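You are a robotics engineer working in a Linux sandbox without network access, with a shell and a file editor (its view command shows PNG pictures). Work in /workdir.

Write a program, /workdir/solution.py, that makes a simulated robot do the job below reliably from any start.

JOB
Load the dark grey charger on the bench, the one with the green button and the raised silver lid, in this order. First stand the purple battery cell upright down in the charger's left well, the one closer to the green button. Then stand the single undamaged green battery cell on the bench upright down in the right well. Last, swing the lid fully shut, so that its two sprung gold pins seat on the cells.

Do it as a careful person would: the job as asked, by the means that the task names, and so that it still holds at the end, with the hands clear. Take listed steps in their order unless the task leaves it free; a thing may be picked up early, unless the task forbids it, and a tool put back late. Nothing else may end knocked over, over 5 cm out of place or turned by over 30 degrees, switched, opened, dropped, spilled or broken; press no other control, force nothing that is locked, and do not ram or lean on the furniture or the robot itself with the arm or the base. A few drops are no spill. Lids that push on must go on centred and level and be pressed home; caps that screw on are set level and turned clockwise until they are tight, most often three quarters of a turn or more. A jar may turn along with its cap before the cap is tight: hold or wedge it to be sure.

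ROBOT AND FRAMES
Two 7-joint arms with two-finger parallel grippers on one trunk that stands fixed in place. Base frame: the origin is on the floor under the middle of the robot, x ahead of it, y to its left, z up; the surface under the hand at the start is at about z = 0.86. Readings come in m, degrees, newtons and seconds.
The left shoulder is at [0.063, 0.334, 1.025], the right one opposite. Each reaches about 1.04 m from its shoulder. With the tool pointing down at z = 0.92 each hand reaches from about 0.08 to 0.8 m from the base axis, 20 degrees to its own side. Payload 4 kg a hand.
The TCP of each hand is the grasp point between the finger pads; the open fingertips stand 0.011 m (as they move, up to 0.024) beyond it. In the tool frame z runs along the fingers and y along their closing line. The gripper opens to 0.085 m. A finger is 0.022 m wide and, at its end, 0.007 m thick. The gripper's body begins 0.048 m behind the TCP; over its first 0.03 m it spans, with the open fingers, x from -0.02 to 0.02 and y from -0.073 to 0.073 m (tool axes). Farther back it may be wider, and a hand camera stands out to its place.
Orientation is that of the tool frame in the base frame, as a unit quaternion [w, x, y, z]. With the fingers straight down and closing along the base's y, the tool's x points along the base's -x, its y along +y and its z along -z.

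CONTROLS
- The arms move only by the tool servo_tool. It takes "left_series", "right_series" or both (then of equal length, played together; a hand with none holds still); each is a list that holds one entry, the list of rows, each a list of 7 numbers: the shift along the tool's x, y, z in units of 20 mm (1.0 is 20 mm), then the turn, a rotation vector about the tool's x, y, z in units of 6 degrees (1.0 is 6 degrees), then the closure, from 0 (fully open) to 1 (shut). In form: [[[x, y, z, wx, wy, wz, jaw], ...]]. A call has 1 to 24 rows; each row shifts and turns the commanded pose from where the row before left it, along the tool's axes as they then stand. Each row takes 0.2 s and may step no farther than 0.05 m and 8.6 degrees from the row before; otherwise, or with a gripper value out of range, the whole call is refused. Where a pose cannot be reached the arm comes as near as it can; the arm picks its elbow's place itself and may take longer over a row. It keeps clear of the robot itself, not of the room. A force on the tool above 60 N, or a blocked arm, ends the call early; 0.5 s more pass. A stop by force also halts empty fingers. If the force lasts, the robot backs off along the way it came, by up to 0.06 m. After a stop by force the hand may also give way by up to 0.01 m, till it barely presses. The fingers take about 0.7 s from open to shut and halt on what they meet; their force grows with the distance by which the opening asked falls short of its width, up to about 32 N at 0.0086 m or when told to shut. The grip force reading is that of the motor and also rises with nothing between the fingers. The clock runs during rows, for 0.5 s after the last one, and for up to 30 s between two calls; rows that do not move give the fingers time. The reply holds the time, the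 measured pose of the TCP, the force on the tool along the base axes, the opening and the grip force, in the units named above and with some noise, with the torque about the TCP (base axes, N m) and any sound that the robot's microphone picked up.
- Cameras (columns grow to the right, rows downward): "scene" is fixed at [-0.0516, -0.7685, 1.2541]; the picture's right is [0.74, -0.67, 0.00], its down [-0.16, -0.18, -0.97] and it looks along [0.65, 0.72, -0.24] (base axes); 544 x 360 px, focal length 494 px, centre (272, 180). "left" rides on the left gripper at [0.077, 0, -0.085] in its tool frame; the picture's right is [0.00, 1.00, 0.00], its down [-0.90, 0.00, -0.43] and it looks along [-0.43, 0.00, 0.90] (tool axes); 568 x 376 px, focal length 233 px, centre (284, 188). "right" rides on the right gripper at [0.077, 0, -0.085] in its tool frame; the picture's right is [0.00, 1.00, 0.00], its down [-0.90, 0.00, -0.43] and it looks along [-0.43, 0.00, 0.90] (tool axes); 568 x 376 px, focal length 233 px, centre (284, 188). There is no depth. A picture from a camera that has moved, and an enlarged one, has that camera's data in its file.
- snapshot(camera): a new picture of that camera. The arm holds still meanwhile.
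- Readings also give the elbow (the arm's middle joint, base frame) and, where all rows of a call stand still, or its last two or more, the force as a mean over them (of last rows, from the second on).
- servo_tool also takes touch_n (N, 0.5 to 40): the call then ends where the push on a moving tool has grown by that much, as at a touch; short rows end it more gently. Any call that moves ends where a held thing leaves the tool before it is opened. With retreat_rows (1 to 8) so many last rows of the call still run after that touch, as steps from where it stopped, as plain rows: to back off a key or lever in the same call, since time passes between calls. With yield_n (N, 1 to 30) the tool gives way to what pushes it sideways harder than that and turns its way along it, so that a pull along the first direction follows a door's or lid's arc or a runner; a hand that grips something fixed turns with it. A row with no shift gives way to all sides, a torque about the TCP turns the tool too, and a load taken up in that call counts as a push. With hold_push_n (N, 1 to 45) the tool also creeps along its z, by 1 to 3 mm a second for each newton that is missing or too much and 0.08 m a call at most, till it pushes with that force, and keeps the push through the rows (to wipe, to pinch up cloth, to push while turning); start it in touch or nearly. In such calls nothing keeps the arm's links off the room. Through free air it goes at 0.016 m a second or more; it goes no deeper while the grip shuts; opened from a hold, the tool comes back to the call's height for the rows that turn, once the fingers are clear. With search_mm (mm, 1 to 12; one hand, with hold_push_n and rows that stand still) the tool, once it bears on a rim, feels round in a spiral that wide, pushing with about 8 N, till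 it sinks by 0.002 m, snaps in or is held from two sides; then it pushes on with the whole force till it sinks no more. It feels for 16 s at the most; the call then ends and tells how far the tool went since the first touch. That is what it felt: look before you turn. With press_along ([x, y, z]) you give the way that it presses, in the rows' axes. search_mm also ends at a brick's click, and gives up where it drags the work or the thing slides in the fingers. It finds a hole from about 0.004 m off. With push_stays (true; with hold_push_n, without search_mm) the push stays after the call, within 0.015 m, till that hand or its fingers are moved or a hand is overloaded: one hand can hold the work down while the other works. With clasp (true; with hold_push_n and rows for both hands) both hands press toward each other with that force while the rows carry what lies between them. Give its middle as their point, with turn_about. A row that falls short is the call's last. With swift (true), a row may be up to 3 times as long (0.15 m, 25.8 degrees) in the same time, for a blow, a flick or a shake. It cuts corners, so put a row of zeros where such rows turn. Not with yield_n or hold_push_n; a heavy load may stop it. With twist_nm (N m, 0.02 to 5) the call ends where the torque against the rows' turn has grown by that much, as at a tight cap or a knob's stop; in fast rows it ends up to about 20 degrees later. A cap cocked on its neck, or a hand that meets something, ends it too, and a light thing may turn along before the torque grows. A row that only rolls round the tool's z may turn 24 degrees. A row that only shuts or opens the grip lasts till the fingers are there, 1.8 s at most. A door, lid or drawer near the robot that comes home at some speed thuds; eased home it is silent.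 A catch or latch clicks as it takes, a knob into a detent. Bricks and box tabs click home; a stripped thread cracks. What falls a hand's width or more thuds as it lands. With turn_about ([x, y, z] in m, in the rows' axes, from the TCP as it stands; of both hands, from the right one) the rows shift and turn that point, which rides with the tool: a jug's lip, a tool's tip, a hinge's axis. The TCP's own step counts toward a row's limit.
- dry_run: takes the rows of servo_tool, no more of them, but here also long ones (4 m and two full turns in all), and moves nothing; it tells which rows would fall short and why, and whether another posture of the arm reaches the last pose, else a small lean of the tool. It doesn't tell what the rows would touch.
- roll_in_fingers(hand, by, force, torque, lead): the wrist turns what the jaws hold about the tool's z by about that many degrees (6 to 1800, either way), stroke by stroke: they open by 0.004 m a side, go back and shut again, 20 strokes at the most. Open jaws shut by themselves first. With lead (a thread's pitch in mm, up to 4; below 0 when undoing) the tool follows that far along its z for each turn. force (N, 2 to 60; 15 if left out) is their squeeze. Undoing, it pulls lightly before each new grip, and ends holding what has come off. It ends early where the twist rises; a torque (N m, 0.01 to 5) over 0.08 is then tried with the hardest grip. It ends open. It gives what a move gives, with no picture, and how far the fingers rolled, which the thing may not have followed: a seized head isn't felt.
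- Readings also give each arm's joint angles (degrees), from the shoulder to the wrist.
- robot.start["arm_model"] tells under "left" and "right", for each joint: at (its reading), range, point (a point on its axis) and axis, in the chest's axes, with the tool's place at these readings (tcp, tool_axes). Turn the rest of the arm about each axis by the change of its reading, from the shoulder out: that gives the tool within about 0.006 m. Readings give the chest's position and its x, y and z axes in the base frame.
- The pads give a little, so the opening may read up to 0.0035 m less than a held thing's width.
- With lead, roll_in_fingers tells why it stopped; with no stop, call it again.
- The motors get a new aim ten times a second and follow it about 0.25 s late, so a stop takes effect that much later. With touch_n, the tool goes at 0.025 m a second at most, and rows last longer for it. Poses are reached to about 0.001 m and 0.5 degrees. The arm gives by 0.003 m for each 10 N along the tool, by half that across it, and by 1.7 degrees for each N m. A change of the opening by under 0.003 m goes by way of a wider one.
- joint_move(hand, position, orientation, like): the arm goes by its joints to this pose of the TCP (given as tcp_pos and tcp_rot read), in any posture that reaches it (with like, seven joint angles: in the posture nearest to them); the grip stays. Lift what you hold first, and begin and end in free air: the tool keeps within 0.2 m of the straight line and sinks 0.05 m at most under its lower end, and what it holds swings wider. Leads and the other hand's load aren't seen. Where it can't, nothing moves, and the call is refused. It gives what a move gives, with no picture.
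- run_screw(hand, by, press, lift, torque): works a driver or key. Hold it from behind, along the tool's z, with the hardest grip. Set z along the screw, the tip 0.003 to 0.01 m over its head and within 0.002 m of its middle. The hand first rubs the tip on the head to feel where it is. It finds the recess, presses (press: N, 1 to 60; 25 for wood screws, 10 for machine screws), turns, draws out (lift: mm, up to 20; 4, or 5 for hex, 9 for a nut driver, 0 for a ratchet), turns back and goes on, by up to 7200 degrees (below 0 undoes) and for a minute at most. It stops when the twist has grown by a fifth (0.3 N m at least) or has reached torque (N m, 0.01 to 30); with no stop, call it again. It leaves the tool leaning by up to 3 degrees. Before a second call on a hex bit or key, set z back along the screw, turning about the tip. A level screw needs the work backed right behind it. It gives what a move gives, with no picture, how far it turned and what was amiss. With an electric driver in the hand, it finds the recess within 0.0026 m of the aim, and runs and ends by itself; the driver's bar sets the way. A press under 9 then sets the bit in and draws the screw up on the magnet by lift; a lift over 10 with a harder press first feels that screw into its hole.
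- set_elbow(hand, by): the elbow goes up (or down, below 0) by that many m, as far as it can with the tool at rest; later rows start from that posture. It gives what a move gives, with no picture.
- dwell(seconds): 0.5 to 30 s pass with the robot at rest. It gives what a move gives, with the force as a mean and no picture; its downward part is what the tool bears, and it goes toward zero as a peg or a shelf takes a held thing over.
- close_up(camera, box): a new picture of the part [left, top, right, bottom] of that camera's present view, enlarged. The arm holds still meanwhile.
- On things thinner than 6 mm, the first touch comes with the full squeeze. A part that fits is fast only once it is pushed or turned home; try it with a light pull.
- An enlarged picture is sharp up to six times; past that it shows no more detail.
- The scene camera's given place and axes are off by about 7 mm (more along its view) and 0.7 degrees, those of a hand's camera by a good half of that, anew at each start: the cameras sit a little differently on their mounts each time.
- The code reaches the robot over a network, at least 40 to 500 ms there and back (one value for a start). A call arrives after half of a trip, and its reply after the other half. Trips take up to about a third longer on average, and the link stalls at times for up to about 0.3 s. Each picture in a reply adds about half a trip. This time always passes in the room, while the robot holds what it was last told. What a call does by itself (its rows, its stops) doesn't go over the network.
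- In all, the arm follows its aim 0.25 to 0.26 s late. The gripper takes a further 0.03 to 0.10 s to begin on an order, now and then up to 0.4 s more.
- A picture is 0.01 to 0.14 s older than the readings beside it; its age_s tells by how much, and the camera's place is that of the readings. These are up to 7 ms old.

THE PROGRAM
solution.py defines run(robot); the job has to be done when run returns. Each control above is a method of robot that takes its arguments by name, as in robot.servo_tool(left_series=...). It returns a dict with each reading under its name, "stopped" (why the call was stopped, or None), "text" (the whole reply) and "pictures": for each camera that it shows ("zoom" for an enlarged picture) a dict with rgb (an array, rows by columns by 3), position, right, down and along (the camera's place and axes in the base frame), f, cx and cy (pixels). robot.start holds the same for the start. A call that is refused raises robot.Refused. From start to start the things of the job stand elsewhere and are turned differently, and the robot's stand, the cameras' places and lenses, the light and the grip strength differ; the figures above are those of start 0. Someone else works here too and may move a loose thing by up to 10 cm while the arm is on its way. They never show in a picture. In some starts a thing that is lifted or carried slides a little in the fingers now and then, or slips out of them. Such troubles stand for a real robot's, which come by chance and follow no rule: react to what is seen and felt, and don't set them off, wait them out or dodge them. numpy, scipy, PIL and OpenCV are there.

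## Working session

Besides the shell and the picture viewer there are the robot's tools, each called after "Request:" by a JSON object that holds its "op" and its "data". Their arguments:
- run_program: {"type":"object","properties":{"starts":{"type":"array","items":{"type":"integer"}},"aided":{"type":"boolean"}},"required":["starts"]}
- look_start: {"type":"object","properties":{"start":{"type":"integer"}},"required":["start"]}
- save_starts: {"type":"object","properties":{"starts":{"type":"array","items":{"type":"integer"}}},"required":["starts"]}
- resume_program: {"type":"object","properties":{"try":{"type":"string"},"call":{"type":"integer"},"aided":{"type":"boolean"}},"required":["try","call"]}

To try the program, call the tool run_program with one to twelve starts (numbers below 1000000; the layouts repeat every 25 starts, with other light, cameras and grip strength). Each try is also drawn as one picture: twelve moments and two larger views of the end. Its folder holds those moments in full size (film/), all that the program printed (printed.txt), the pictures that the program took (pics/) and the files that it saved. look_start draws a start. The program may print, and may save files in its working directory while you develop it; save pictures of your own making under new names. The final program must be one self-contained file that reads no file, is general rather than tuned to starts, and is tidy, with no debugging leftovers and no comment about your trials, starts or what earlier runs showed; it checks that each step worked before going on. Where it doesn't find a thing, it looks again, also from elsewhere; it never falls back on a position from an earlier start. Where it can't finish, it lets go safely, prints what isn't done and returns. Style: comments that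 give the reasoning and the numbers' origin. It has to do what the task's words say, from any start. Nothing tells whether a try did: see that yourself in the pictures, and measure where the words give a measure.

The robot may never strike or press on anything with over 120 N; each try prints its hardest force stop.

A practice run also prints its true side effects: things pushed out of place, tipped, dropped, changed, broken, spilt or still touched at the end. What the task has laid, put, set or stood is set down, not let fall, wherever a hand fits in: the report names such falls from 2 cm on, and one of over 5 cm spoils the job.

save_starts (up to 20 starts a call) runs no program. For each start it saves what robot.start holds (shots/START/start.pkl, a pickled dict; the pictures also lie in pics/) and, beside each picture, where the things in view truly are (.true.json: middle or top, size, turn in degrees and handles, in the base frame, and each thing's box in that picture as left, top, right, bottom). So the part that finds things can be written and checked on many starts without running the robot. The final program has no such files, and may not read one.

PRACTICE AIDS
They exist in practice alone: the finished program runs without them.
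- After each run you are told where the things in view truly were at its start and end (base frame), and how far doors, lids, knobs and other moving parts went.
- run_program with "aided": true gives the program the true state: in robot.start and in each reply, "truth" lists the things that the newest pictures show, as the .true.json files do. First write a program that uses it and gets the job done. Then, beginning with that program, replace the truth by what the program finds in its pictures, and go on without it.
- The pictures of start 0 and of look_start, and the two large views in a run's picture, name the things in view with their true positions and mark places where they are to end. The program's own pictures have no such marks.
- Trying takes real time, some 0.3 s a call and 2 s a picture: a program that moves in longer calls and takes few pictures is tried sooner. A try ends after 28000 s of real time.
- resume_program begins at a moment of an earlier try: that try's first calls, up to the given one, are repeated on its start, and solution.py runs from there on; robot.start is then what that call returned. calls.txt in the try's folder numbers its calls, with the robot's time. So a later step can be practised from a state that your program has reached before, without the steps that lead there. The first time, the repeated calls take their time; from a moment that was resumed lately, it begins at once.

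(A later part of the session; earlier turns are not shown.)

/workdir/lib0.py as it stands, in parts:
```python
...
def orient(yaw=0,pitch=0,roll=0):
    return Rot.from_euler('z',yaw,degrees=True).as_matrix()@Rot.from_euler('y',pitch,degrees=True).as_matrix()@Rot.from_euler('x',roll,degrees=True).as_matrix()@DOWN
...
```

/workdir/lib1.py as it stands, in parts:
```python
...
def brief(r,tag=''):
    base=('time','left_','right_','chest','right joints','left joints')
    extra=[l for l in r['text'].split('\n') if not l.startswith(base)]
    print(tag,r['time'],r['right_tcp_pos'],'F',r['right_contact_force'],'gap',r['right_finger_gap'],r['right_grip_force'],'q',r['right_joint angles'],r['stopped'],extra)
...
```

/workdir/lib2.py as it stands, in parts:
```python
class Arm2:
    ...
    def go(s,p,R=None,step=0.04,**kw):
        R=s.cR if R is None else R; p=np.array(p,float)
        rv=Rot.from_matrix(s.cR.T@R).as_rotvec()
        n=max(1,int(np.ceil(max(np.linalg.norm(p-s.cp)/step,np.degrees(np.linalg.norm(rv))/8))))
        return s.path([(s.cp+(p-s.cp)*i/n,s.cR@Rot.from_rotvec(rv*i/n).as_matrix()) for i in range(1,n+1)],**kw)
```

Request:
{"op": "resume_program", "data": {"try": "008_start9", "call": 53, "aided": true}}

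```text
start 9: the program ran to its end; ended at 139 s after 36 calls; force stops 0; side effects: none; picture: runs/010_start9/film.png
truly, at the start (base frame, m): purple battery cell middle [0.666, 0.115, 0.892], turned -111.0 degrees; left charger well top [0.73, -0.055, 0.872], turned 180.0 degrees; green battery cell middle [0.625, -0.061, 0.892], turned 149.0 degrees; right charger well top [0.73, -0.095, 0.872], turned 180.0 degrees; charger lid middle [0.817, -0.075, 1.004], turned to 100.0 degrees (shut 0.0, open 100.0); module tray middle [0.562, 0.41, 0.87], turned 180.0 degrees
truly, at the end (base frame, m): purple battery cell middle [0.731, -0.055, 0.904], turned -111.0 degrees; left charger well top [0.73, -0.055, 0.872], turned 180.0 degrees; green battery cell middle [0.731, -0.096, 0.904], turned 149.0 degrees; right charger well top [0.73, -0.095, 0.872], turned 180.0 degrees; charger lid middle [0.749, -0.075, 0.954], turned to -0.0 degrees (shut 0.0, open 100.0); charger mode switch middle [0.762, 0.021, 0.912], turned to 0.0 degrees (shut -60.0, open 60.0); charger start button middle [0.705, 0.034, 0.904], slid to -0.0 (shut 0.0, open 0.004); cell charger cord middle [0.92, -0.189, 0.875]; cell charger plug middle [0.967, -0.23, 0.955], turned -90.0 degrees; marker pen middle [0.73, 0.2, 0.869], turned -96.0 degrees; insulating tape middle [0.83, 0.2, 0.869], turned 180.0 degrees; module tray middle [0.562, 0.41, 0.87], turned 180.0 degrees
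truly, parts that move: charger lid turns from 0 (shut) to 100 (open) degrees: 100 at the start, -0 to 100 on the way, -0 at the end; charger right contact pin slides from 0 (shut) to 4 (open) mm: -0 at the start, -0 to -0 on the way, -0 at the end; charger left contact pin slides from 0 (shut) to 4 (open) mm: -0 at the start, -0 to -0 on the way, -0 at the end; charger mode switch turns from -60 (shut) to 60 (open) degrees: 0 at the start, 0 to 0 on the way, 0 at the end; charger start button slides from 0 (shut) to 4 (open) mm: -0 at the start, -0 to -0 on the way, -0 at the end; scan button slides from 0 (shut) to 4 (open) mm: -0 at the start, -0 to -0 on the way, -0 at the end
 122.8] None []
   lid 19.3 [-0.0, -0.0] err [ 3.9 -0.3  7.3] T [0.03, -0.08, 0.0]
rel 109.9 [0.722, -0.075, 0.9998] F [0.2, 0.3, 0.8] gap 0.0852 0.1 q [25.0, 35.2, -6.0, 80.6, 41.0, 33.5, 122.8] None []
   lid 20.8 [-0.0, -0.0] err [ 4.9  0.  10. ] T [0.03, -0.02, 0.01]
   lid 20.8 [-0.0, -0.0] err [-1.2  2.5  2.9] T [0.01, 0.02, 0.02]
   lid 20.8 [] err [0.3 0.7 2.2] T [0.0, 0.02, -0.02]
press 12 116.7 [0.7107, -0.0751, 1.0324] F [-0.1, 0.7, 0.6] gap 0.0 19.8 q [16.8, 46.0, -21.4, 45.0, 24.6, 75.3, 147.4] None []
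   lid 13.8 [] err [ 0.4 -0.1  2.9] T [0.01, -0.02, 0.0]
press 6 119.1 [0.706, -0.0738, 1.0243] F [-0.3, -0.6, -0.5] gap 0.0 20.2 q [16.7, 45.3, -21.4, 47.8, 24.7, 73.3, 146.4] None []
   lid 7.8 [] err [0.7 1.2 4. ] T [0.01, -0.01, 0.02]
press 3 121.3 [0.7029, -0.0746, 1.0193] F [-0.1, -0.6, 0.3] gap 0.0 20.3 q [16.5, 44.9, -21.5, 49.6, 24.8, 72.1, 145.9] None []
   lid 5.0 [] err [-0.3  0.4  3.8] T [0.01, 0.01, -0.04]
press 1 123.3 [0.7018, -0.075, 1.0165] F [0.3, -0.2, 0.3] gap 0.0 20.3 q [16.3, 44.7, -21.5, 50.6, 24.8, 71.4, 145.7] None []
   lid 3.2 [] err [-0.1  0.   4.2] T [-0.01, 0.0, -0.02]
press 0 125.3 [0.7005, -0.0747, 1.0142] F [-0.2, -1.0, 2.8] gap 0.0 16.1 q [16.3, 44.5, -21.4, 51.3, 24.9, 70.9, 145.4] None []
   lid 2.4 [] err [-0.8  0.3  3.6] T [-0.03, -0.01, -0.01]
press -1 127.2 [0.6993, -0.0743, 1.0135] F [-0.1, -1.6, 2.9] gap 0.0 15.5 q [16.3, 44.4, -21.4, 51.7, 24.9, 70.6, 145.2] None []
   lid 2.0 [] err [-1.5  0.7  4.5] T [0.02, -0.02, -0.05]
press -2 129.2 [0.6993, -0.0744, 1.0134] F [-1.0, -2.0, 5.0] gap 0.0 16.3 q [16.3, 44.4, -21.5, 51.8, 24.9, 70.4, 145.2] None []
   lid 2.0 [] err [-1.   0.6  6.1] T [-0.03, 0.01, -0.04]
press -3 131.1 [0.6982, -0.0744, 1.01] F [-0.8, 0.0, 2.5] gap 0.0 15.8 q [16.2, 44.6, -21.5, 51.8, 24.8, 70.6, 145.3] None ['heard: click']
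   lid -0.0 [] err [-1.5  0.6  4.3] T [-0.01, 0.0, -0.02]
press -4 133.0 [0.6982, -0.0744, 1.01] F [-1.2, -0.3, 4.8] gap 0.0 16.4 q [16.2, 44.5, -21.5, 52.1, 24.9, 70.3, 145.1] None []
   lid -0.0 [] err [-1.1  0.6  6. ] T [0.0, 0.0, -0.07]
press -5 135.0 [0.6981, -0.0744, 1.01] F [-1.5, -1.3, 5.2] gap 0.0 16.1 q [16.2, 44.4, -21.5, 52.3, 24.9, 70.2, 145.0] None []
   lid -0.0 [] err [-0.7  0.6  7.7] T [-0.02, -0.03, 0.01]
press -6 136.9 [0.6981, -0.0744, 1.0099] F [-2.3, -1.9, 8.3] gap 0.0 16.5 q [16.2, 44.3, -21.5, 52.5, 24.9, 69.9, 145.0] None []
   lid -0.0 [] err [-0.3  0.6  9.3] T [-0.06, 0.02, -0.01]
   lid -0.0 [] err [ 0.6 -0.6  5.1] T [0.0, 0.0, -0.02]
```

```bash
cd /workdir; head -8 runs/010_start9/printed.txt | cut -c1-300; python3 - <<'E'
import pickle, numpy as np
from PIL import Image, ImageDraw
S=pickle.load(open('runs/010_start9/explore.pkl','rb'))
print([s[0] for s in S])
S=[s for s in S if s[0] in('grip','arc30','arc15','above','press-3','end')]
M=Image.new('RGB',(568*3,376*2))
for i,(t,c,l,T) in enumerate(S):
    im=Image.fromarray(c['rgb']); ImageDraw.Draw(im).text((5,5),t,fill=(255,0,0)); M.paste(im,((i%3)*568,(i//3)*376))
M.save('pics/m1.png')
print(S[2][2]['text'])
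E
```

```text
 99.5 [0.771, -0.0753, 1.0392] F [1.6, -1.0, -1.1] gap 0.0699 6.3 q [20.7, 39.9, -11.2, 63.9, 34.9, 44.7, 134.9] None []
   lid 60.2 [-0.0, -0.0] err [ 1.  -0.3 -0.7] T [0.06, -0.04, -0.06]
arc 30 103.8 [0.7338, -0.0755, 1.0173] F [4.1, -2.5, 0.5] gap 0.0699 6.0 q [23.4, 35.8, -8.1, 75.8, 38.6, 37.5, 127.1] None []
   lid 33.9 [-0.0, -0.0] err [ 3.7 -0.5  6.3] T [0.01, -0.07, 0.03]
arc 15 106.9 [0.721, -0.0753, 0.9971] F [6.5, -1.6, -0.6] gap 0.0699 5.8 q [25.0, 35.2, -6.0, 80.7, 40.9, 33.6, 122.8] None []
   lid 19.3 [-0.0, -0.0] err [ 3.9 -0.3  7.3] T [0.03, -0.08, 0.0]
rel 109.9 [0.722, -0.075, 0.9998] F [0.2, 0.3, 0.8] gap 0.0852 0.1 q [25.0, 35.2, -6.0, 80.6, 41.0, 33.5, 122.8] None []
   lid 20.8 [-0.0, -0.0] err [ 4.9  0.  10. ] T [0.03, -0.02, 0.01]
['grip', 'arc30', 'arc15', 'rel', 'back', 'above', 'press12', 'press6', 'press3', 'press1', 'press0', 'press-1', 'press-2', 'press-3', 'press-4', 'press-5', 'press-6', 'end']
time: 106.9
left_tcp_pos: [0.3304, 0.4503, 1.1795]
left_tcp_rot: [-0.001, -0.5, 0.866, 0.0]
left_contact_force: [0.2, 0.4, -0.3]
left_mean force: [-0.13, -0.2, 0.22]
left_wrist_torque: [-0.05, 0.02, 0.03]
left_finger_gap: 0.0851
left_grip_force: 0.0
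left_joint angles: [-20.2, -2.2, 3.8, 84.1, 0.2, 98.2, 144.1]
left_elbow: [0.0434, 0.3284, 1.446]
right_tcp_pos: [0.721, -0.0753, 0.9971]
right_tcp_rot: [0.347, -0.001, 0.938, 0.004]
right_contact_force: [6.5, -1.6, -0.6]
right_mean force: [6.86, -1.1, 0.07]
right_wrist_torque: [0.03, -0.08, 0.0]
right_finger_gap: 0.0699
right_grip_force: 5.8
right_joint angles: [25.0, 35.2, -6.0, 80.7, 40.9, 33.6, 122.8]
right_elbow: [0.2813, -0.2326, 1.3677]
right joints allow a turn about the tool's z of: [360.0, -60.0]
chest position: [0.0004, -0.0001, 1.0247]
chest axes: [[1.0, 0.0, -0.0003], [0.0, 1.0, 0.0], [0.0003, 0.0, 1.0]]
```

View /workdir/pics/m1.png

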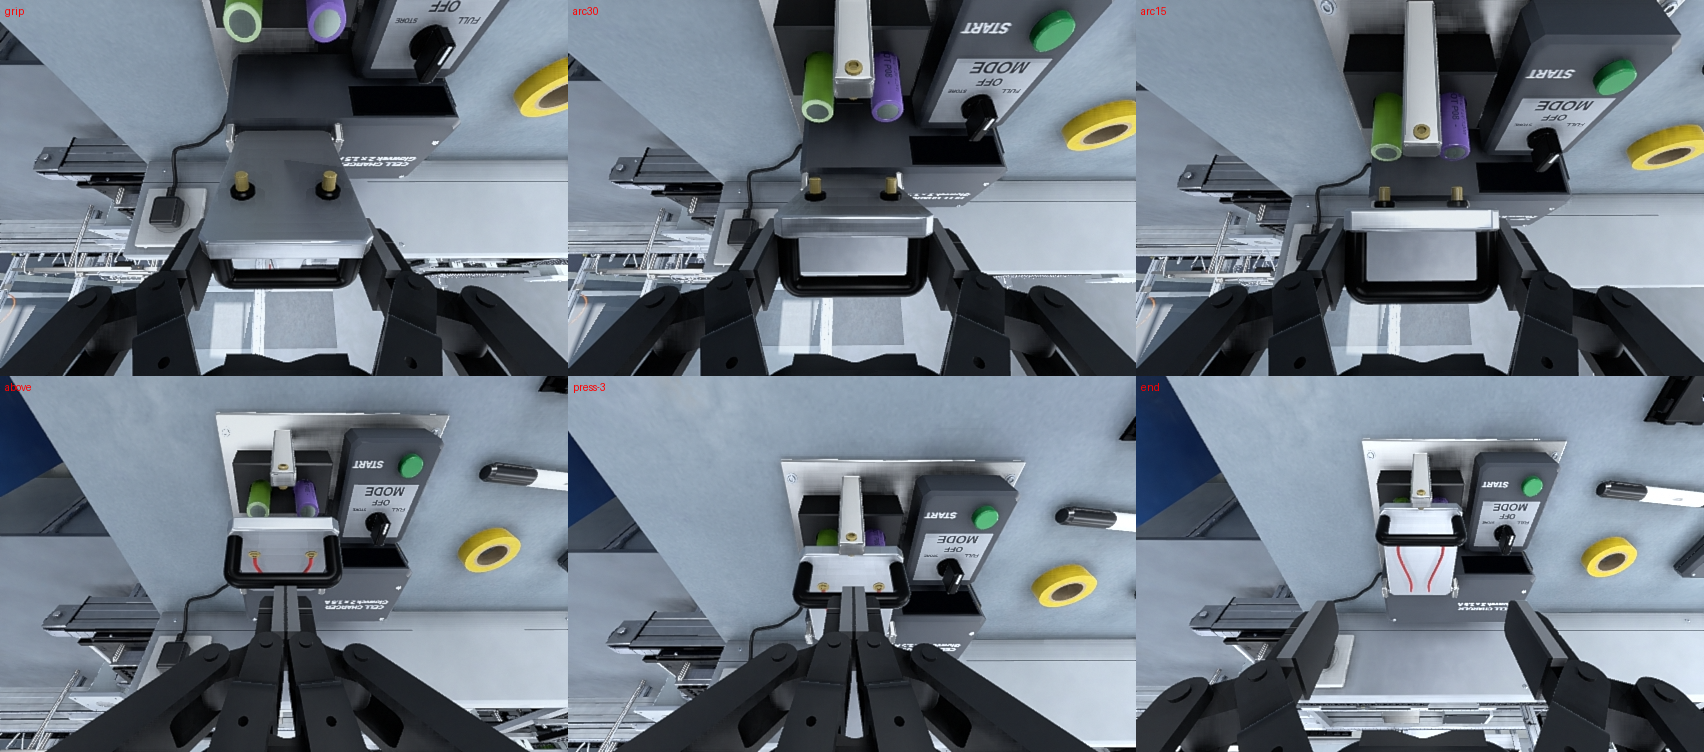

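View /workdir/runs/010_start9/film.png

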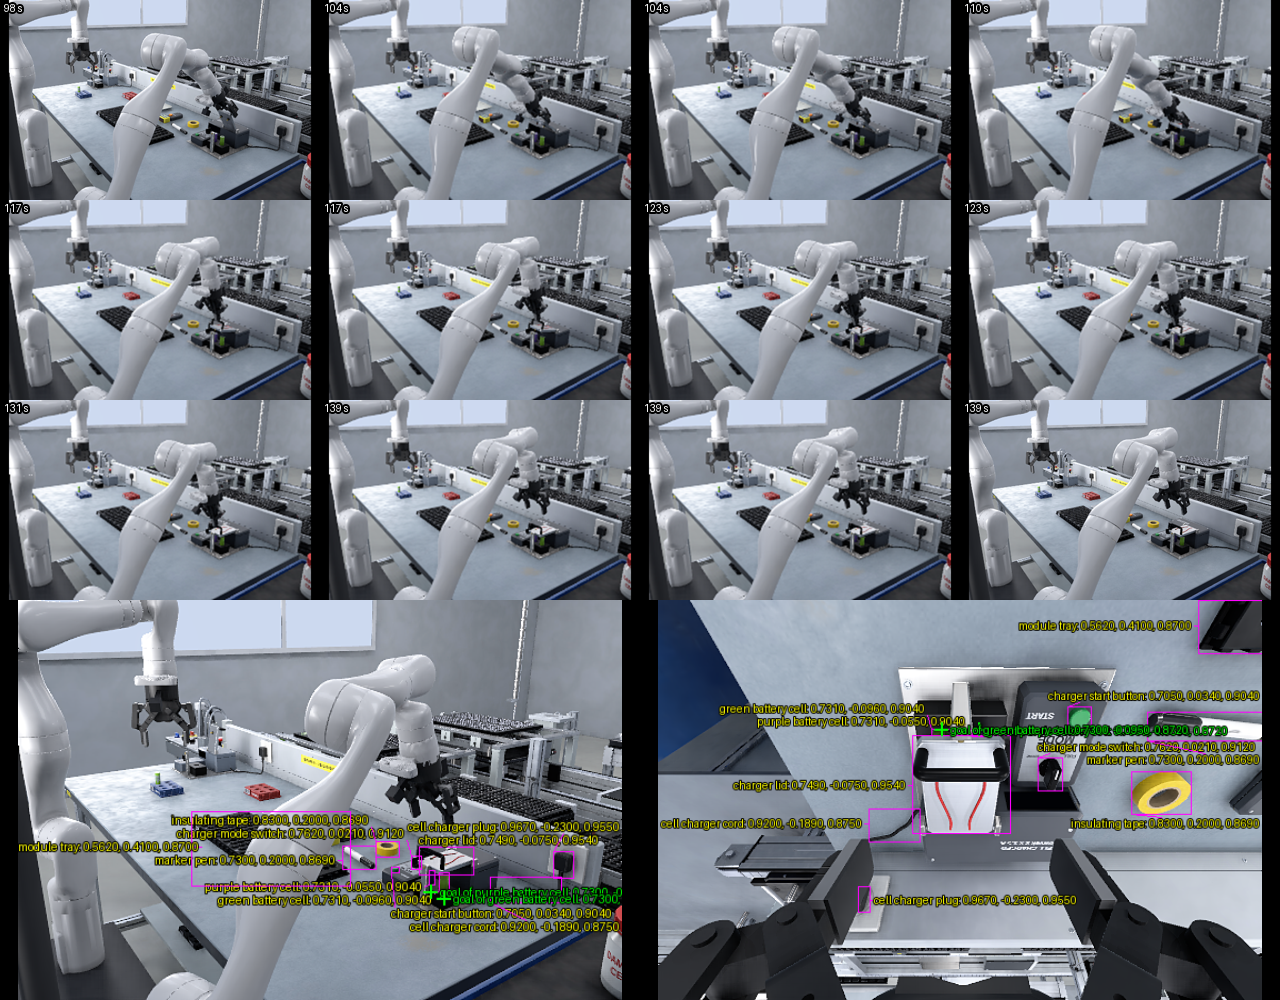

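```bash
cd /workdir; tail -3 runs/010_start9/calls.txt; cat lib0.py lib1.py lib2.py > solution.py; cat >> solution.py <<'E'
def run(robot):
    W=np.array([0.73,-0.075,0.872])
    a=Arm2(robot,'right')
    shots=[]
    def zoom(tag,P,half,cam='right'):
        r=robot.snapshot(camera=cam); c=r['pictures'][cam]
        d=np.array(P)-c['position']; z=d@c['along']
        u=c['cx']+c['f']*(d@c['right'])/z; v=c['cy']+c['f']*(d@c['down'])/z; h=c['f']*half/z
        H,Wd=c['rgb'].shape[:2]
        box=[int(max(0,u-1.5*h)),int(max(0,v-h)),int(min(Wd,u+1.5*h)),int(min(H,v+h))]
        r2=robot.close_up(camera=cam,box=box); shots.append((tag,r2,r)); print(tag,[t for t in r2['truth']+r['truth'] if 'pin' in t['name']])
    a.go([0.60,-0.12,1.07],orient(0,-40))
    a.go([0.63,-0.12,0.95],orient(0,-60)); brief(a.last)
    zoom('front',W+[0,0,0.065],0.03)
    zoom('scene',W+[0,0,0.065],0.04,'scene')
    pickle.dump(shots,open('explore.pkl','wb'))
E
```

```text
87 137.2 s snapshot
88 138.7 s servo_tool
89 139.0 s snapshot
```

Request:
{"op": "resume_program", "data": {"try": "010_start9", "call": 89, "aided": true}}

```text
start 9: the program ran to its end; ended at 145 s after 6 calls; force stops 0; side effects: none; picture: runs/011_start9/film.png
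truly, at the start (base frame, m): purple battery cell middle [0.666, 0.115, 0.892], turned -111.0 degrees; left charger well top [0.73, -0.055, 0.872], turned 180.0 degrees; green battery cell middle [0.625, -0.061, 0.892], turned 149.0 degrees; right charger well top [0.73, -0.095, 0.872], turned 180.0 degrees; charger lid middle [0.817, -0.075, 1.004], turned to 100.0 degrees (shut 0.0, open 100.0); module tray middle [0.562, 0.41, 0.87], turned 180.0 degrees
truly, at the end (base frame, m): purple battery cell middle [0.731, -0.055, 0.904], turned -111.0 degrees; left charger well top [0.73, -0.055, 0.872], turned 180.0 degrees; green battery cell middle [0.731, -0.096, 0.904], turned 149.0 degrees; right charger well top [0.73, -0.095, 0.872], turned 180.0 degrees; charger lid middle [0.749, -0.075, 0.954], turned to -0.0 degrees (shut 0.0, open 100.0); charger right contact pin middle [0.73, -0.095, 0.942], slid to 0.0024 (shut 0.0, open 0.004); charger start button middle [0.705, 0.034, 0.904], slid to -0.0 (shut 0.0, open 0.004); charger mode switch middle [0.762, 0.021, 0.912], turned to 0.0 degrees (shut -60.0, open 60.0); cell charger cord middle [0.92, -0.189, 0.875]; marker pen middle [0.73, 0.2, 0.869], turned -96.0 degrees; cell charger plug middle [0.967, -0.23, 0.955], turned -90.0 degrees; insulating tape middle [0.83, 0.2, 0.869], turned 180.0 degrees; module tray middle [0.562, 0.41, 0.87], turned 180.0 degrees; quarantine tin middle [0.63, -0.55, 1.014], turned -90.0 degrees; tin lid middle [0.63, -0.55, 1.068], turned -90.0 degrees
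truly, parts that move: charger lid turns from 0 (shut) to 100 (open) degrees: 100 at the start, -0 to 100 on the way, -0 at the end; charger right contact pin slides from 0 (shut) to 4 (open) mm: -0 at the start, -0 to 2.4 on the way, 2.4 at the end; charger left contact pin slides from 0 (shut) to 4 (open) mm: -0 at the start, -0 to 2.4 on the way, 2.4 at the end; charger mode switch turns from -60 (shut) to 60 (open) degrees: 0 at the start, 0 to 0 on the way, 0 at the end; charger start button slides from 0 (shut) to 4 (open) mm: -0 at the start, -0 to -0 on the way, -0 at the end; scan button slides from 0 (shut) to 4 (open) mm: -0 at the start, -0 to -0 on the way, -0 at the end
 143.5 [0.6307, -0.1178, 0.9492] F [-0.5, -0.8, 0.1] gap 0.0853 0.0 q [33.4, 32.0, -2.1, 120.1, 128.1, 40.1, 26.1] None []
front [{'name': 'charger right contact pin', 'centre': [0.73, -0.095, 0.942], 'moves': 'slides', 'axis': [0.0, 0.0, 1.0], 'now': 0.0024, 'shut_open': [0.0, 0.004]}, {'name': 'charger left contact pin', 'centre': [0.73, -0.055, 0.942], 'moves': 'slides', 'axis': [0.0, 0.0, 1.0], 'now': 0.0024, 'shut_open': [0.0, 0.004]}, {'name': 'charger right contact pin', 'centre': [0.73, -0.095, 0.942], 'moves': 'slides', 'axis': [0.0, 0.0, 1.0], 'now': 0.0024, 'shut_open': [0.0, 0.004]}]
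scene [{'name': 'charger right contact pin', 'centre': [0.73, -0.095, 0.942], 'moves': 'slides', 'axis': [0.0, 0.0, 1.0], 'now': 0.0024, 'shut_open': [0.0, 0.004]}, {'name': 'charger right contact pin', 'centre': [0.73, -0.095, 0.942], 'moves': 'slides', 'axis': [0.0, 0.0, 1.0], 'now': 0.0024, 'shut_open': [0.0, 0.004]}, {'name': 'charger left contact pin', 'centre': [0.73, -0.055, 0.942], 'moves': 'slides', 'axis': [0.0, 0.0, 1.0], 'now': 0.0024, 'shut_open': [0.0, 0.004]}]
```

```bash
mkdir -p /workdir/src; cd /workdir/src; cat > a_head.py <<'E'
import cv2
import numpy as np
from scipy.optimize import least_squares
from scipy.spatial.transform import Rotation

UP = np.array([0.0, 0.0, 1.0])


class GiveUp(Exception):
    """A step that cannot be finished; the text says why."""


def vec(*values):
    return np.array(values, float)


def turn(rotation_vector):
    return cv2.Rodrigues(np.asarray(rotation_vector, float))[0]


def turn_between(first, second):
    """The rotation vector, in the axes of `first`, that leads to `second`."""
    return Rotation.from_matrix(first.T @ second).as_rotvec()


def yawed(degrees):
    return turn(np.radians(degrees) * UP)


def tool_axes(heading, lean):
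    """Tool pointing down, its tips leaning `lean` degrees toward `heading`.

    The closing line is level and across the heading; the camera is behind.
    """
    return yawed(heading) @ turn([0, np.radians(180 - lean), 0])
E
cat > b_arm.py <<'E'


# --------------------------------------------------------------------------- arms

class Kinematics:
    """The arm model of robot.start, to judge reach and to choose postures."""

    def __init__(self, start, side):
        model = start["arm_model"][side]
        chest, origin = np.array(start["chest axes"]).T, np.array(start["chest position"])
        self.zero = np.array(model["at"])
        self.limits = np.array(model["range"])
        self.points = np.array(model["point"]) @ chest.T + origin
        self.axes = np.array(model["axis"]) @ chest.T
        self.axes /= np.linalg.norm(self.axes, axis=1, keepdims=True)
        self.tcp = chest @ model["tcp"] + origin
        self.tool = chest @ np.array(model["tool_axes"]).T
        self.shoulder = self.points[1]

    def forward(self, joints):
        """TCP, tool axes and Jacobian at these joint angles."""
        rot, shift, points, axes = np.eye(3), np.zeros(3), [], []
        for point, axis, angle in zip(self.points, self.axes, np.radians(joints - self.zero)):
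            points.append(rot @ point + shift)
            axes.append(rot @ axis)
            rot = rot @ turn(axis * angle)
            shift = points[-1] - rot @ point
        tcp = rot @ self.tcp + shift
        return tcp, rot @ self.tool, np.c_[np.cross(axes, tcp - np.array(points)), axes].T

    def solve(self, pos, rot, seed):
        """Joint angles near `seed` for a pose, or None where there are none."""
        joints = np.array(seed, float)
        for _ in range(40):
            tcp, tool, jacobian = self.forward(joints)
            error = np.r_[pos - tcp, tool @ turn_between(tool, rot)]
            if np.linalg.norm(error) < 3e-4:
                return joints
            step = jacobian.T @ np.linalg.solve(jacobian @ jacobian.T + 2e-4 * np.eye(6), error)
            joints += np.degrees(step) * min(1.0, 0.4 / np.abs(step).max())
        return None

    def margin(self, joints):
        """Degrees to the nearest joint stop; the straight elbow is such a stop."""
        if joints is None:
            return -np.inf
        return np.minimum(joints - self.limits[:, 0], self.limits[:, 1] - joints).min()


class Arm:
    """One arm. `pos` and `rot` are measured; `aim` and `aim_rot` are commanded."""

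    def __init__(self, robot, side):
        self.robot, self.side = robot, side
        self.model = Kinematics(robot.start, side)
        self.closure = 0.0
        self.read(robot.start)
        self.aim, self.aim_rot = self.pos, self.rot

    def read(self, reply):
        w, x, y, z = reply[self.side + "_tcp_rot"]
        self.rot = Rotation.from_quat([x, y, z, w]).as_matrix()
        self.pos = np.array(reply[self.side + "_tcp_pos"])
        self.joints = np.array(reply[self.side + "_joint angles"])
        self.force = np.array(reply[self.side + "_contact_force"])
        self.gap = reply[self.side + "_finger_gap"]
        self.text = reply["text"]

    def send(self, rows, **options):
        """Play rows, 24 to a call. False if a call ended early."""
        for first in range(0, len(rows), 24):
            series = [[float(v) for v in (*row, self.closure)] for row in rows[first:first + 24]]
            reply = self.robot.servo_tool(**{self.side + "_series": [series]}, **options)
            self.read(reply)
            if reply["stopped"] or "out of reach" in self.text:
                self.aim, self.aim_rot = self.pos, self.rot
                return False
        return True

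    def follow(self, poses, rest=0, **options):
        """One row to each pose (units: 20 mm and 6 degrees), then `rest` still rows."""
        rows = []
        for pos, rot in poses:
            rows.append([*(self.aim_rot.T @ (pos - self.aim) / 0.02),
                         *(np.degrees(turn_between(self.aim_rot, rot)) / 6)])
            self.aim, self.aim_rot = pos, rot
        return self.send(rows + [[0] * 6] * rest, **options)

    def move(self, pos, rot=None, step=0.035, **options):
        """Straight move of at most `step` m and 7 degrees a row."""
        rot = self.aim_rot if rot is None else rot
        shift, spin = pos - self.aim, turn_between(self.aim_rot, rot)
        count = int(max(np.linalg.norm(shift) / step, np.degrees(np.linalg.norm(spin)) / 7)) + 1
        parts = np.arange(1, count + 1) / count
        return self.follow([(self.aim + part * shift, self.aim_rot @ turn(part * spin))
                            for part in parts], **options)

    def nudge(self, shift, **options):
        return self.move(self.aim + shift, **options)

    def settle(self, pos, tolerance=0.0008):
        """Take out the millimetre or two by which the joints stick short of their aim."""
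        for _ in range(4):
            error = pos - self.pos
            if np.linalg.norm(error) < tolerance:
                break
            self.nudge(0.8 * error)

    def set_gap(self, gap):
        """Ask the fingers for an opening in m; 0 is the full squeeze."""
        self.closure = float(np.clip(1 - gap / 0.0853, 0, 1))
        self.send([[0] * 6])

    def swing(self, pos, rot, joints):
        """Go by the joints into this posture."""
        x, y, z, w = Rotation.from_matrix(rot).as_quat()
        reply = self.robot.joint_move(hand=self.side, position=pos.tolist(),
                                      orientation=[w, x, y, z], like=joints.tolist())
        self.read(reply)
        self.aim, self.aim_rot = (self.pos, self.rot) if reply["stopped"] else (pos, rot)
E
cat > c_view.py <<'E'


# ------------------------------------------------------------------------ cameras

class View:
    """A picture with its camera; `mount` corrects the camera's place and axes."""

    def __init__(self, picture, mount=np.zeros(6)):
        self.picture, self.rgb = picture, picture["rgb"]
        axes = np.array([picture["right"], picture["down"], picture["along"]]).T
        self.origin = picture["position"] + axes @ mount[:3]
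        self.axes = axes @ turn(mount[3:])
        self.focal = picture["f"]
        # Pixel n covers the picture coordinates from n to n + 1.
        self.centre = vec(picture["cx"], picture["cy"]) - 0.5
        self.size = vec(self.rgb.shape[1], self.rgb.shape[0])

    def project(self, points):
        local = (points - self.origin) @ self.axes
        return self.centre + self.focal * local[..., :2] / np.maximum(local[..., 2:], 1e-3)

    def rays(self, pixels):
        flat = (pixels - self.centre) / self.focal
        return flat @ self.axes[:, :2].T + self.axes[:, 2]

    def on_level(self, pixels, height):
        """Where the pixels' rays meet the level plane at this height."""
        rays = self.rays(pixels)
        return self.origin + rays * (height - self.origin[2]) / rays[..., 2:]

    def scale(self, point):
        """Pixels per metre at a point."""
        return self.focal / max((point - self.origin) @ self.axes[:, 2], 1e-3)

    def sample(self, image, points):
        """The image's values at a two-dimensional array of points in space."""
        return cv2.remap(image, self.project(points).astype(np.float32), None, cv2.INTER_LINEAR,
                         borderMode=cv2.BORDER_REPLICATE)
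E
cd ..; cat src/a_head.py src/b_arm.py src/c_view.py > solution.py; cat >> solution.py <<'E'
import pickle
def run(robot):
    T={t['name']:t for t in robot.start['truth']}
    W=(np.array(T['left charger well']['top'])+T['right charger well']['top'])/2+[0,0,0.028]
    a=Arm(robot,'right'); l=Arm(robot,'left')
    shots=[]
    def tr(r,name):
        for t in r['truth']:
            if t['name']==name: return t
    def snap(tag):
        r=robot.snapshot(camera='right'); shots.append((tag,r['pictures']['right'],a.pos,a.rot,r['truth'])); return r
    def zoom(tag,pts,pad):
        c=dict(shots[0][1]); Rm=np.array([[0,-0.903,-0.43],[1,0,0],[0,-0.43,0.903]]); ax=a.rot@Rm
        c.update(position=a.pos+a.rot@[0.077,0,-0.085],right=ax[:,0],down=ax[:,1],along=ax[:,2]); v=View(c)
        px=v.project(np.array(pts)); m=pad*v.scale(np.mean(pts,0))
        lo=np.clip(px.min(0)-m,0,v.size-20); hi=np.clip(px.max(0)+m,20,v.size)
        r=robot.close_up(camera='right',box=[int(lo[0]),int(lo[1]),int(hi[0]),int(hi[1])]); shots.append((tag,r['pictures']['zoom'],a.pos,a.rot,r['truth'])); return r
    p,R=vec(0.33,0.47,1.18),tool_axes(60,0); l.swing(p,R,l.model.solve(p,R,[-20,10,0,80,0,90,140]))
    home,R=vec(0.36,-0.08,1.17),tool_axes(0,18); a.swing(home,R,a.model.solve(home,R,[5,10,-25,85,20,70,135]))
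    snap('survey')
    views=[((-0.04,0,0.19),0,18),((0,0,0.085),0,18),((-0.02,-0.03,0.11),-45,12),((-0.03,0,0.10),0,35),((-0.01,0.04,0.10),10,5),((-0.05,-0.04,0.10),-70,5)]
    for i,(o,h,le) in enumerate(views):
        p=W+o; Rv=tool_axes(h,le); back=(a.model.shoulder-p)*[1,1,0]; back/=np.linalg.norm(back)
        n=0
        while a.model.margin(a.model.solve(p,Rv,a.joints))<12 and n<12: p=p+0.01*back; n+=1
        if n==12: print('skip',i); continue
        ok=a.move(p,Rv,rest=2); print('view',i,n,ok,a.joints)
        if i==0: snap('near')
        zoom('wells%d'%i,[W+[0,0.02,0],W-[0,0.02,0]],0.028)
    a.move(a.aim*[1,1,0]+[0,0,1.06]); a.move(home,R)
    for name,well in (('purple battery cell',0.02),('green battery cell',-0.02)):
        c=np.array(tr(snap('s'),name)['centre']); print(name,c,T[name]['centre'])
        g=vec(c[0],c[1],0.921)
        a.closure=0.45
        a.move(g+[0,0,0.08],R); t=tr(snap('above'),name); print('above',t['centre'])
        if np.linalg.norm(c-t['centre'])>0.002:
            c=np.array(t['centre']); g=vec(c[0],c[1],0.921); a.move(g+[0,0,0.08],R)
        zoom('above_z',[c+[0,0,0.033],c-[0,0,0.033]],0.025)
        a.move(g,step=0.015); a.settle(g,0.0015); print('at',tr(zoom('at_z',[c+[0,0,0.033],c-[0,0,0.033]],0.025),name))
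        a.set_gap(0); off=a.pos-[c[0],c[1],0.86]; off[1]=0
        def held(tag):
            m=a.pos-off+[0,0,0.0325]; t=tr(zoom(tag,[m+[0,0,0.033],m-[0,0,0.033]],0.025),name)
            print(tag,a.gap,t and (((t['centre']-m)*1000).round(1),t['tilt']),[x for x in a.text.split('\n') if 'heard' in x or 'stopped' in x])
        held('closed')
        a.move(g+[0,0,0.115]); held('lift')
        t=W+[0,well,0]+off
        a.move(t+[0,0,0.075]); held('over')
        if a.gap<0.01: snap('lost'); break
        a.move(t+[0,0,0.012],step=0.01); a.settle(t+[0,0,0.012]); held('mouth')
        if a.gap<0.01: snap('lost'); break
        a.nudge(vec(0,0,-0.044),step=0.003,touch_n=3); print('ins',((a.pos-t)*1000).round(1))
        if a.pos[2]>t[2]-0.015:
            a.send([[0]*6]*5,hold_push_n=5,search_mm=5,press_along=(a.rot.T@-UP).tolist()); print('search',((a.pos-t)*1000).round(1))
        held('in')
        if a.pos[2]>t[2]-0.015: break
        a.set_gap(0.028); a.nudge(0.1*UP); print(tr(snap('up'),name))
        a.move(home,R)
    pickle.dump(shots,open('explore.pkl','wb'))
E
```

```text
(no output)
```

Request:
{"op": "run_program", "data": {"starts": [25,26,27,28,29,30,31,32,33,34,35,36], "aided": true}}

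```text
start 25: the program ran to its end; ended at 95 s after 60 calls; force stops 0; side effects: none; picture: runs/012_start25/film.png
truly, at the start (base frame, m): purple battery cell middle [0.406, -0.136, 0.892], turned 25.0 degrees; left charger well top [0.63, -0.205, 0.872], turned 180.0 degrees; green battery cell middle [0.287, -0.214, 0.892], turned -109.0 degrees; right charger well top [0.63, -0.245, 0.872], turned 180.0 degrees; charger lid middle [0.717, -0.225, 1.004], turned to 100.0 degrees (shut 0.0, open 100.0); marker pen middle [0.574, 0.05, 0.869], turned -96.0 degrees; module tray middle [0.406, 0.26, 0.87], turned 180.0 degrees; charger start button middle [0.605, -0.116, 0.904], slid to -0.0 (shut 0.0, open 0.004); scan button middle [0.626, 0.19, 0.89], slid to -0.0 (shut 0.0, open 0.004); code reader middle [0.632, 0.19, 0.876], turned 180.0 degrees; insulating tape middle [0.674, 0.05, 0.869], turned 180.0 degrees; charger mode switch middle [0.662, -0.129, 0.912], turned to 0.0 degrees (shut -60.0, open 60.0); kitchen scale tare button middle [0.553, 0.355, 0.879], slid to -0.0 (shut 0.0, open 0.002); tin lid middle [0.53, -0.7, 1.068], turned -90.0 degrees
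truly, at the end (base frame, m): purple battery cell middle [0.63, -0.206, 0.904], turned 25.0 degrees; left charger well top [0.63, -0.205, 0.872], turned 180.0 degrees; green battery cell middle [0.63, -0.246, 0.904], turned -108.0 degrees; right charger well top [0.63, -0.245, 0.872], turned 180.0 degrees; charger lid middle [0.717, -0.225, 1.004], turned to 100.0 degrees (shut 0.0, open 100.0); charger start button middle [0.605, -0.116, 0.904], slid to -0.0 (shut 0.0, open 0.004); module tray middle [0.406, 0.26, 0.87], turned 180.0 degrees; marker pen middle [0.574, 0.05, 0.869], turned -96.0 degrees; kitchen scale tare button middle [0.553, 0.355, 0.879], slid to -0.0 (shut 0.0, open 0.002); charger mode switch middle [0.662, -0.129, 0.912], turned to 0.0 degrees (shut -60.0, open 60.0); kitchen scale middle [0.639, 0.41, 0.869], turned -90.0 degrees
truly, parts that move: charger lid turns from 0 (shut) to 100 (open) degrees: 100 at the start, 100 to 100 on the way, 100 at the end; charger start button slides from 0 (shut) to 4 (open) mm: -0 at the start, -0 to -0 on the way, -0 at the end; scan button slides from 0 (shut) to 4 (open) mm: -0 at the start, -0 to -0 on the way, -0 at the end; charger mode switch turns from -60 (shut) to 60 (open) degrees: 0 at the start, 0 to 0 on the way, 0 at the end; kitchen scale tare button slides from 0 (shut) to 2 (open) mm: -0 at the start, -0 to -0 on the way, -0 at the end; charger right contact pin slides from 0 (shut) to 4 (open) mm: -0 at the start, -0 to -0 on the way, -0 at the end; charger left contact pin slides from 0 (shut) to 4 (open) mm: -0 at the start, -0 to -0 on the way, -0 at the end
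view 0 0 True [ -2.4  20.6 -23.6  77.8  15.   66.6 157.3]
view 1 0 True [ -1.2  29.5 -21.6  84.   19.7  52.2 153.7]
view 2 0 True [  7.9  30.9  -9.4  73.2  16.3  70.8 114.4]
view 3 0 True [  4.   17.2 -15.5 107.3  34.6  26.1 135.2]
view 4 2 True [  0.4  35.3 -26.6  69.8  16.6  73.6 163.8]
view 5 0 True [ 5.7 30.9 -7.3 74.   9.1 74.7 95.8]
purple battery cell [ 0.406 -0.136  0.892] [0.406, -0.136, 0.892]
above [0.406, -0.136, 0.892]
at {'name': 'purple battery cell', 'centre': [0.406, -0.136, 0.892], 'size': [0.018, 0.018, 0.065], 'yaw': 25.0, 'tilt': 0, 'foot_top_z': [0.86, 0.925]}
closed 0.0181 (array([ 0. , -0.1,  0.5]), 0) []
lift 0.0181 (array([ 0.2,  0. , -0.3]), 0) []
over 0.0181 (array([-0.2,  0.1,  0.2]), 0) []
mouth 0.0181 (array([-0.3,  0.4,  0.7]), 0) []
ins [  0.7  -0.7 -28.2]
in 0.0181 (array([ 0.3, -0.3, -0.3]), 0) ["stopped in row 15 (right hand): the force on the tool changed by as much as was asked; the commanded pose now lies on the row's line, as far along as the tool got"]
{'name': 'purple battery cell', 'centre': [0.63, -0.206, 0.904], 'size': [0.018, 0.018, 0.065], 'yaw': 25.0, 'tilt': 0, 'foot_top_z': [0.872, 0.937]}
green battery cell [ 0.287 -0.214  0.892] [0.287, -0.214, 0.892]
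above [0.287, -0.214, 0.892]
at {'name': 'green battery cell', 'centre': [0.287, -0.214, 0.892], 'size': [0.018, 0.018, 0.065], 'yaw': -109.0, 'tilt': 0, 'foot_top_z': [0.86, 0.925]}
closed 0.0185 (array([0. , 0.1, 0.5]), 0) []
lift 0.0185 (array([-0.5, -0.1,  0.1]), 0) []
over 0.0185 (array([-0.6, -0.5,  0.5]), 0) []
mouth 0.0185 (array([-0.3,  0.1, -0.4]), 0) []
ins [ 0.2 -0.2 -0.7]
search [ -1.2  -1.5 -27.9]
in 0.0185 (array([0.2, 0.5, 0.4]), 1) ['stopped in row 5 (right hand): it sank and bears again, or is held from two sides; the commanded pose is now the measured one']
{'name': 'green battery cell', 'centre': [0.63, -0.246, 0.904], 'size': [0.018, 0.018, 0.065], 'yaw': -108.0, 'tilt': 0, 'foot_top_z': [0.872, 0.937]}

start 26: the program ran to its end; ended at 112 s after 64 calls; force stops 0; side effects: cell tipped; cell is still touched; picture: runs/012_start26/film.png
truly, at the start (base frame, m): purple battery cell middle [0.552, 0.063, 0.892], turned -164.0 degrees; left charger well top [0.68, -0.055, 0.872], turned 180.0 degrees; green battery cell middle [0.541, -0.001, 0.892], turned 63.0 degrees; right charger well top [0.68, -0.095, 0.872], turned 180.0 degrees; charger lid middle [0.767, -0.075, 1.004], turned to 100.0 degrees (shut 0.0, open 100.0); charger start button middle [0.655, 0.034, 0.904], slid to -0.0 (shut 0.0, open 0.004); charger mode switch middle [0.712, 0.021, 0.912], turned to 0.0 degrees (shut -60.0, open 60.0)
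truly, at the end (base frame, m): purple battery cell middle [0.68, -0.055, 0.904], turned -165.0 degrees; left charger well top [0.68, -0.055, 0.872], turned 180.0 degrees; green battery cell middle [0.675, -0.1, 0.93], turned 68.0 degrees; right charger well top [0.68, -0.095, 0.872], turned 180.0 degrees; charger lid middle [0.767, -0.075, 1.004], turned to 100.0 degrees (shut 0.0, open 100.0); charger mode switch middle [0.712, 0.021, 0.912], turned to 0.0 degrees (shut -60.0, open 60.0); charger start button middle [0.655, 0.034, 0.904], slid to -0.0 (shut 0.0, open 0.004); cell charger cord middle [0.87, -0.189, 0.875]; cell charger plug middle [0.917, -0.23, 0.955], turned -90.0 degrees; marker pen middle [0.73, 0.242, 0.869], turned -96.0 degrees; insulating tape middle [0.83, 0.242, 0.869], turned 180.0 degrees; module tray middle [0.562, 0.452, 0.87], turned 180.0 degrees
truly, parts that move: charger lid turns from 0 (shut) to 100 (open) degrees: 100 at the start, 100 to 100 on the way, 100 at the end; charger start button slides from 0 (shut) to 4 (open) mm: -0 at the start, -0 to -0 on the way, -0 at the end; charger mode switch turns from -60 (shut) to 60 (open) degrees: 0 at the start, 0 to 0 on the way, 0 at the end; charger right contact pin slides from 0 (shut) to 4 (open) mm: -0 at the start, -0 to -0 on the way, -0 at the end; charger left contact pin slides from 0 (shut) to 4 (open) mm: -0 at the start, -0 to -0 on the way, -0 at the end; scan button slides from 0 (shut) to 4 (open) mm: -0 at the start, -0 to -0 on the way, -0 at the end
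view 0 0 True [ 15.   35.8 -28.2  54.8  27.2  78.3 141.7]
view 1 0 True [ 14.   43.7 -26.4  60.2  29.9  65.6 139.6]
view 2 0 True [ 20.2  46.8 -16.   44.7  23.1  86.7 103.4]
view 3 0 True [ 19.3  30.7 -19.4  86.5  44.5  42.1 118.4]
view 4 0 True [ 19.4  55.9 -30.6  29.7  27.   93.  156.2]
view 5 0 True [ 17.   45.7 -16.5  48.1  16.7  88.   80.6]
purple battery cell [0.552 0.063 0.892] [0.552, 0.063, 0.892]
above [0.552, 0.063, 0.892]
at {'name': 'purple battery cell', 'centre': [0.552, 0.063, 0.892], 'size': [0.018, 0.018, 0.065], 'yaw': -164.0, 'tilt': 0, 'foot_top_z': [0.86, 0.925]}
closed 0.0186 (array([ 1. , -0.4, -0.5]), 0) []
lift 0.0186 (array([0.9, 0.2, 0.3]), 0) []
over 0.0186 (array([ 1.4, -0.7,  0.1]), 0) []
mouth 0.0186 (array([ 1.1, -0.2,  0.7]), 0) []
ins [  0.2  -0.  -13.9]
search [ -1.3  -0.2 -28.3]
in 0.0186 (array([1.3, 0.2, 0.8]), 0) []
{'name': 'purple battery cell', 'centre': [0.68, -0.055, 0.904], 'size': [0.018, 0.018, 0.065], 'yaw': -165.0, 'tilt': 0, 'foot_top_z': [0.872, 0.937]}
green battery cell [ 0.541 -0.001  0.892] [0.541, -0.001, 0.892]
above [0.541, -0.001, 0.892]
at {'name': 'green battery cell', 'centre': [0.541, -0.001, 0.892], 'size': [0.018, 0.018, 0.065], 'yaw': 63.0, 'tilt': 0, 'foot_top_z': [0.86, 0.925]}
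closed 0.018 (array([0. , 0.1, 0.5]), 0) []
lift 0.018 (array([-0.1,  0.5, -0.3]), 0) []
over 0.018 (array([-3.1, -0.2,  0.6]), 41) []
mouth 0.018 (array([-3.8,  0.5,  0.4]), 41) []
ins [ 0.6  0.2 -2.9]
search [-1.2 -5.2 -3. ]
in 0.018 (array([-3.8,  0.2,  0.5]), 41) []

start 27: the program ran to its end; ended at 78 s after 61 calls; force stops 0; side effects: none; picture: runs/012_start27/film.png
truly, at the start (base frame, m): purple battery cell middle [0.587, 0.061, 0.892], turned 109.0 degrees; left charger well top [0.68, -0.055, 0.872], turned -180.0 degrees; green battery cell middle [0.36, -0.047, 0.892], turned -20.0 degrees; right charger well top [0.68, -0.095, 0.872], turned -180.0 degrees; charger lid middle [0.767, -0.075, 1.004], turned to 100.0 degrees (shut 0.0, open 100.0); tin lid middle [0.58, -0.55, 1.068], turned -90.0 degrees; charger start button middle [0.655, 0.034, 0.904], slid to -0.0 (shut 0.0, open 0.004); quarantine tin middle [0.58, -0.55, 1.014], turned -90.0 degrees; charger mode switch middle [0.712, 0.021, 0.912], turned to 0.0 degrees (shut -60.0, open 60.0); marker pen middle [0.637, 0.2, 0.869], turned -96.0 degrees
truly, at the end (base frame, m): purple battery cell middle [0.681, -0.054, 0.904], turned 109.0 degrees; left charger well top [0.68, -0.055, 0.872], turned -180.0 degrees; green battery cell middle [0.68, -0.096, 0.904], turned -20.0 degrees; right charger well top [0.68, -0.095, 0.872], turned -180.0 degrees; charger lid middle [0.767, -0.075, 1.004], turned to 100.0 degrees (shut 0.0, open 100.0); module tray middle [0.469, 0.41, 0.87], turned -180.0 degrees; charger start button middle [0.655, 0.034, 0.904], slid to -0.0 (shut 0.0, open 0.004); kitchen scale tare button middle [0.616, 0.505, 0.879],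 slid to -0.0 (shut 0.0, open 0.002); charger mode switch middle [0.712, 0.021, 0.912], turned to 0.0 degrees (shut -60.0, open 60.0)
truly, parts that move: charger lid turns from 0 (shut) to 100 (open) degrees: 100 at the start, 100 to 100 on the way, 100 at the end; charger start button slides from 0 (shut) to 4 (open) mm: -0 at the start, -0 to -0 on the way, -0 at the end; charger mode switch turns from -60 (shut) to 60 (open) degrees: 0 at the start, 0 to 0 on the way, 0 at the end; kitchen scale tare button slides from 0 (shut) to 2 (open) mm: -0 at the start, -0 to -0 on the way, -0 at the end; charger left contact pin slides from 0 (shut) to 4 (open) mm: -0 at the start, -0 to -0 on the way, -0 at the end; charger right contact pin slides from 0 (shut) to 4 (open) mm: -0 at the start, -0 to -0 on the way, -0 at the end; scan button slides from 0 (shut) to 4 (open) mm: -0 at the start, -0 to -0 on the way, -0 at the end
view 0 0 True [ 15.2  36.6 -28.5  53.3  27.6  79.4 141.5]
view 1 0 True [ 13.7  43.7 -26.8  60.   30.1  66.1 139.4]
view 2 0 True [ 20.2  46.9 -16.3  44.7  23.5  86.8 102.9]
view 3 0 True [ 19.2  30.6 -19.4  87.2  45.3  41.4 117.4]
view 4 0 True [ 19.7  56.1 -30.7  29.4  27.6  93.1 155.8]
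view 5 0 True [ 16.9  45.9 -16.9  47.6  17.   88.6  80.5]
purple battery cell [0.587 0.061 0.892] [0.587, 0.061, 0.892]
above [0.587, 0.061, 0.892]
at {'name': 'purple battery cell', 'centre': [0.587, 0.061, 0.892], 'size': [0.018, 0.018, 0.065], 'yaw': 109.0, 'tilt': 0, 'foot_top_z': [0.86, 0.925]}
closed 0.0184 (array([0. , 0.3, 0.5]), 0) []
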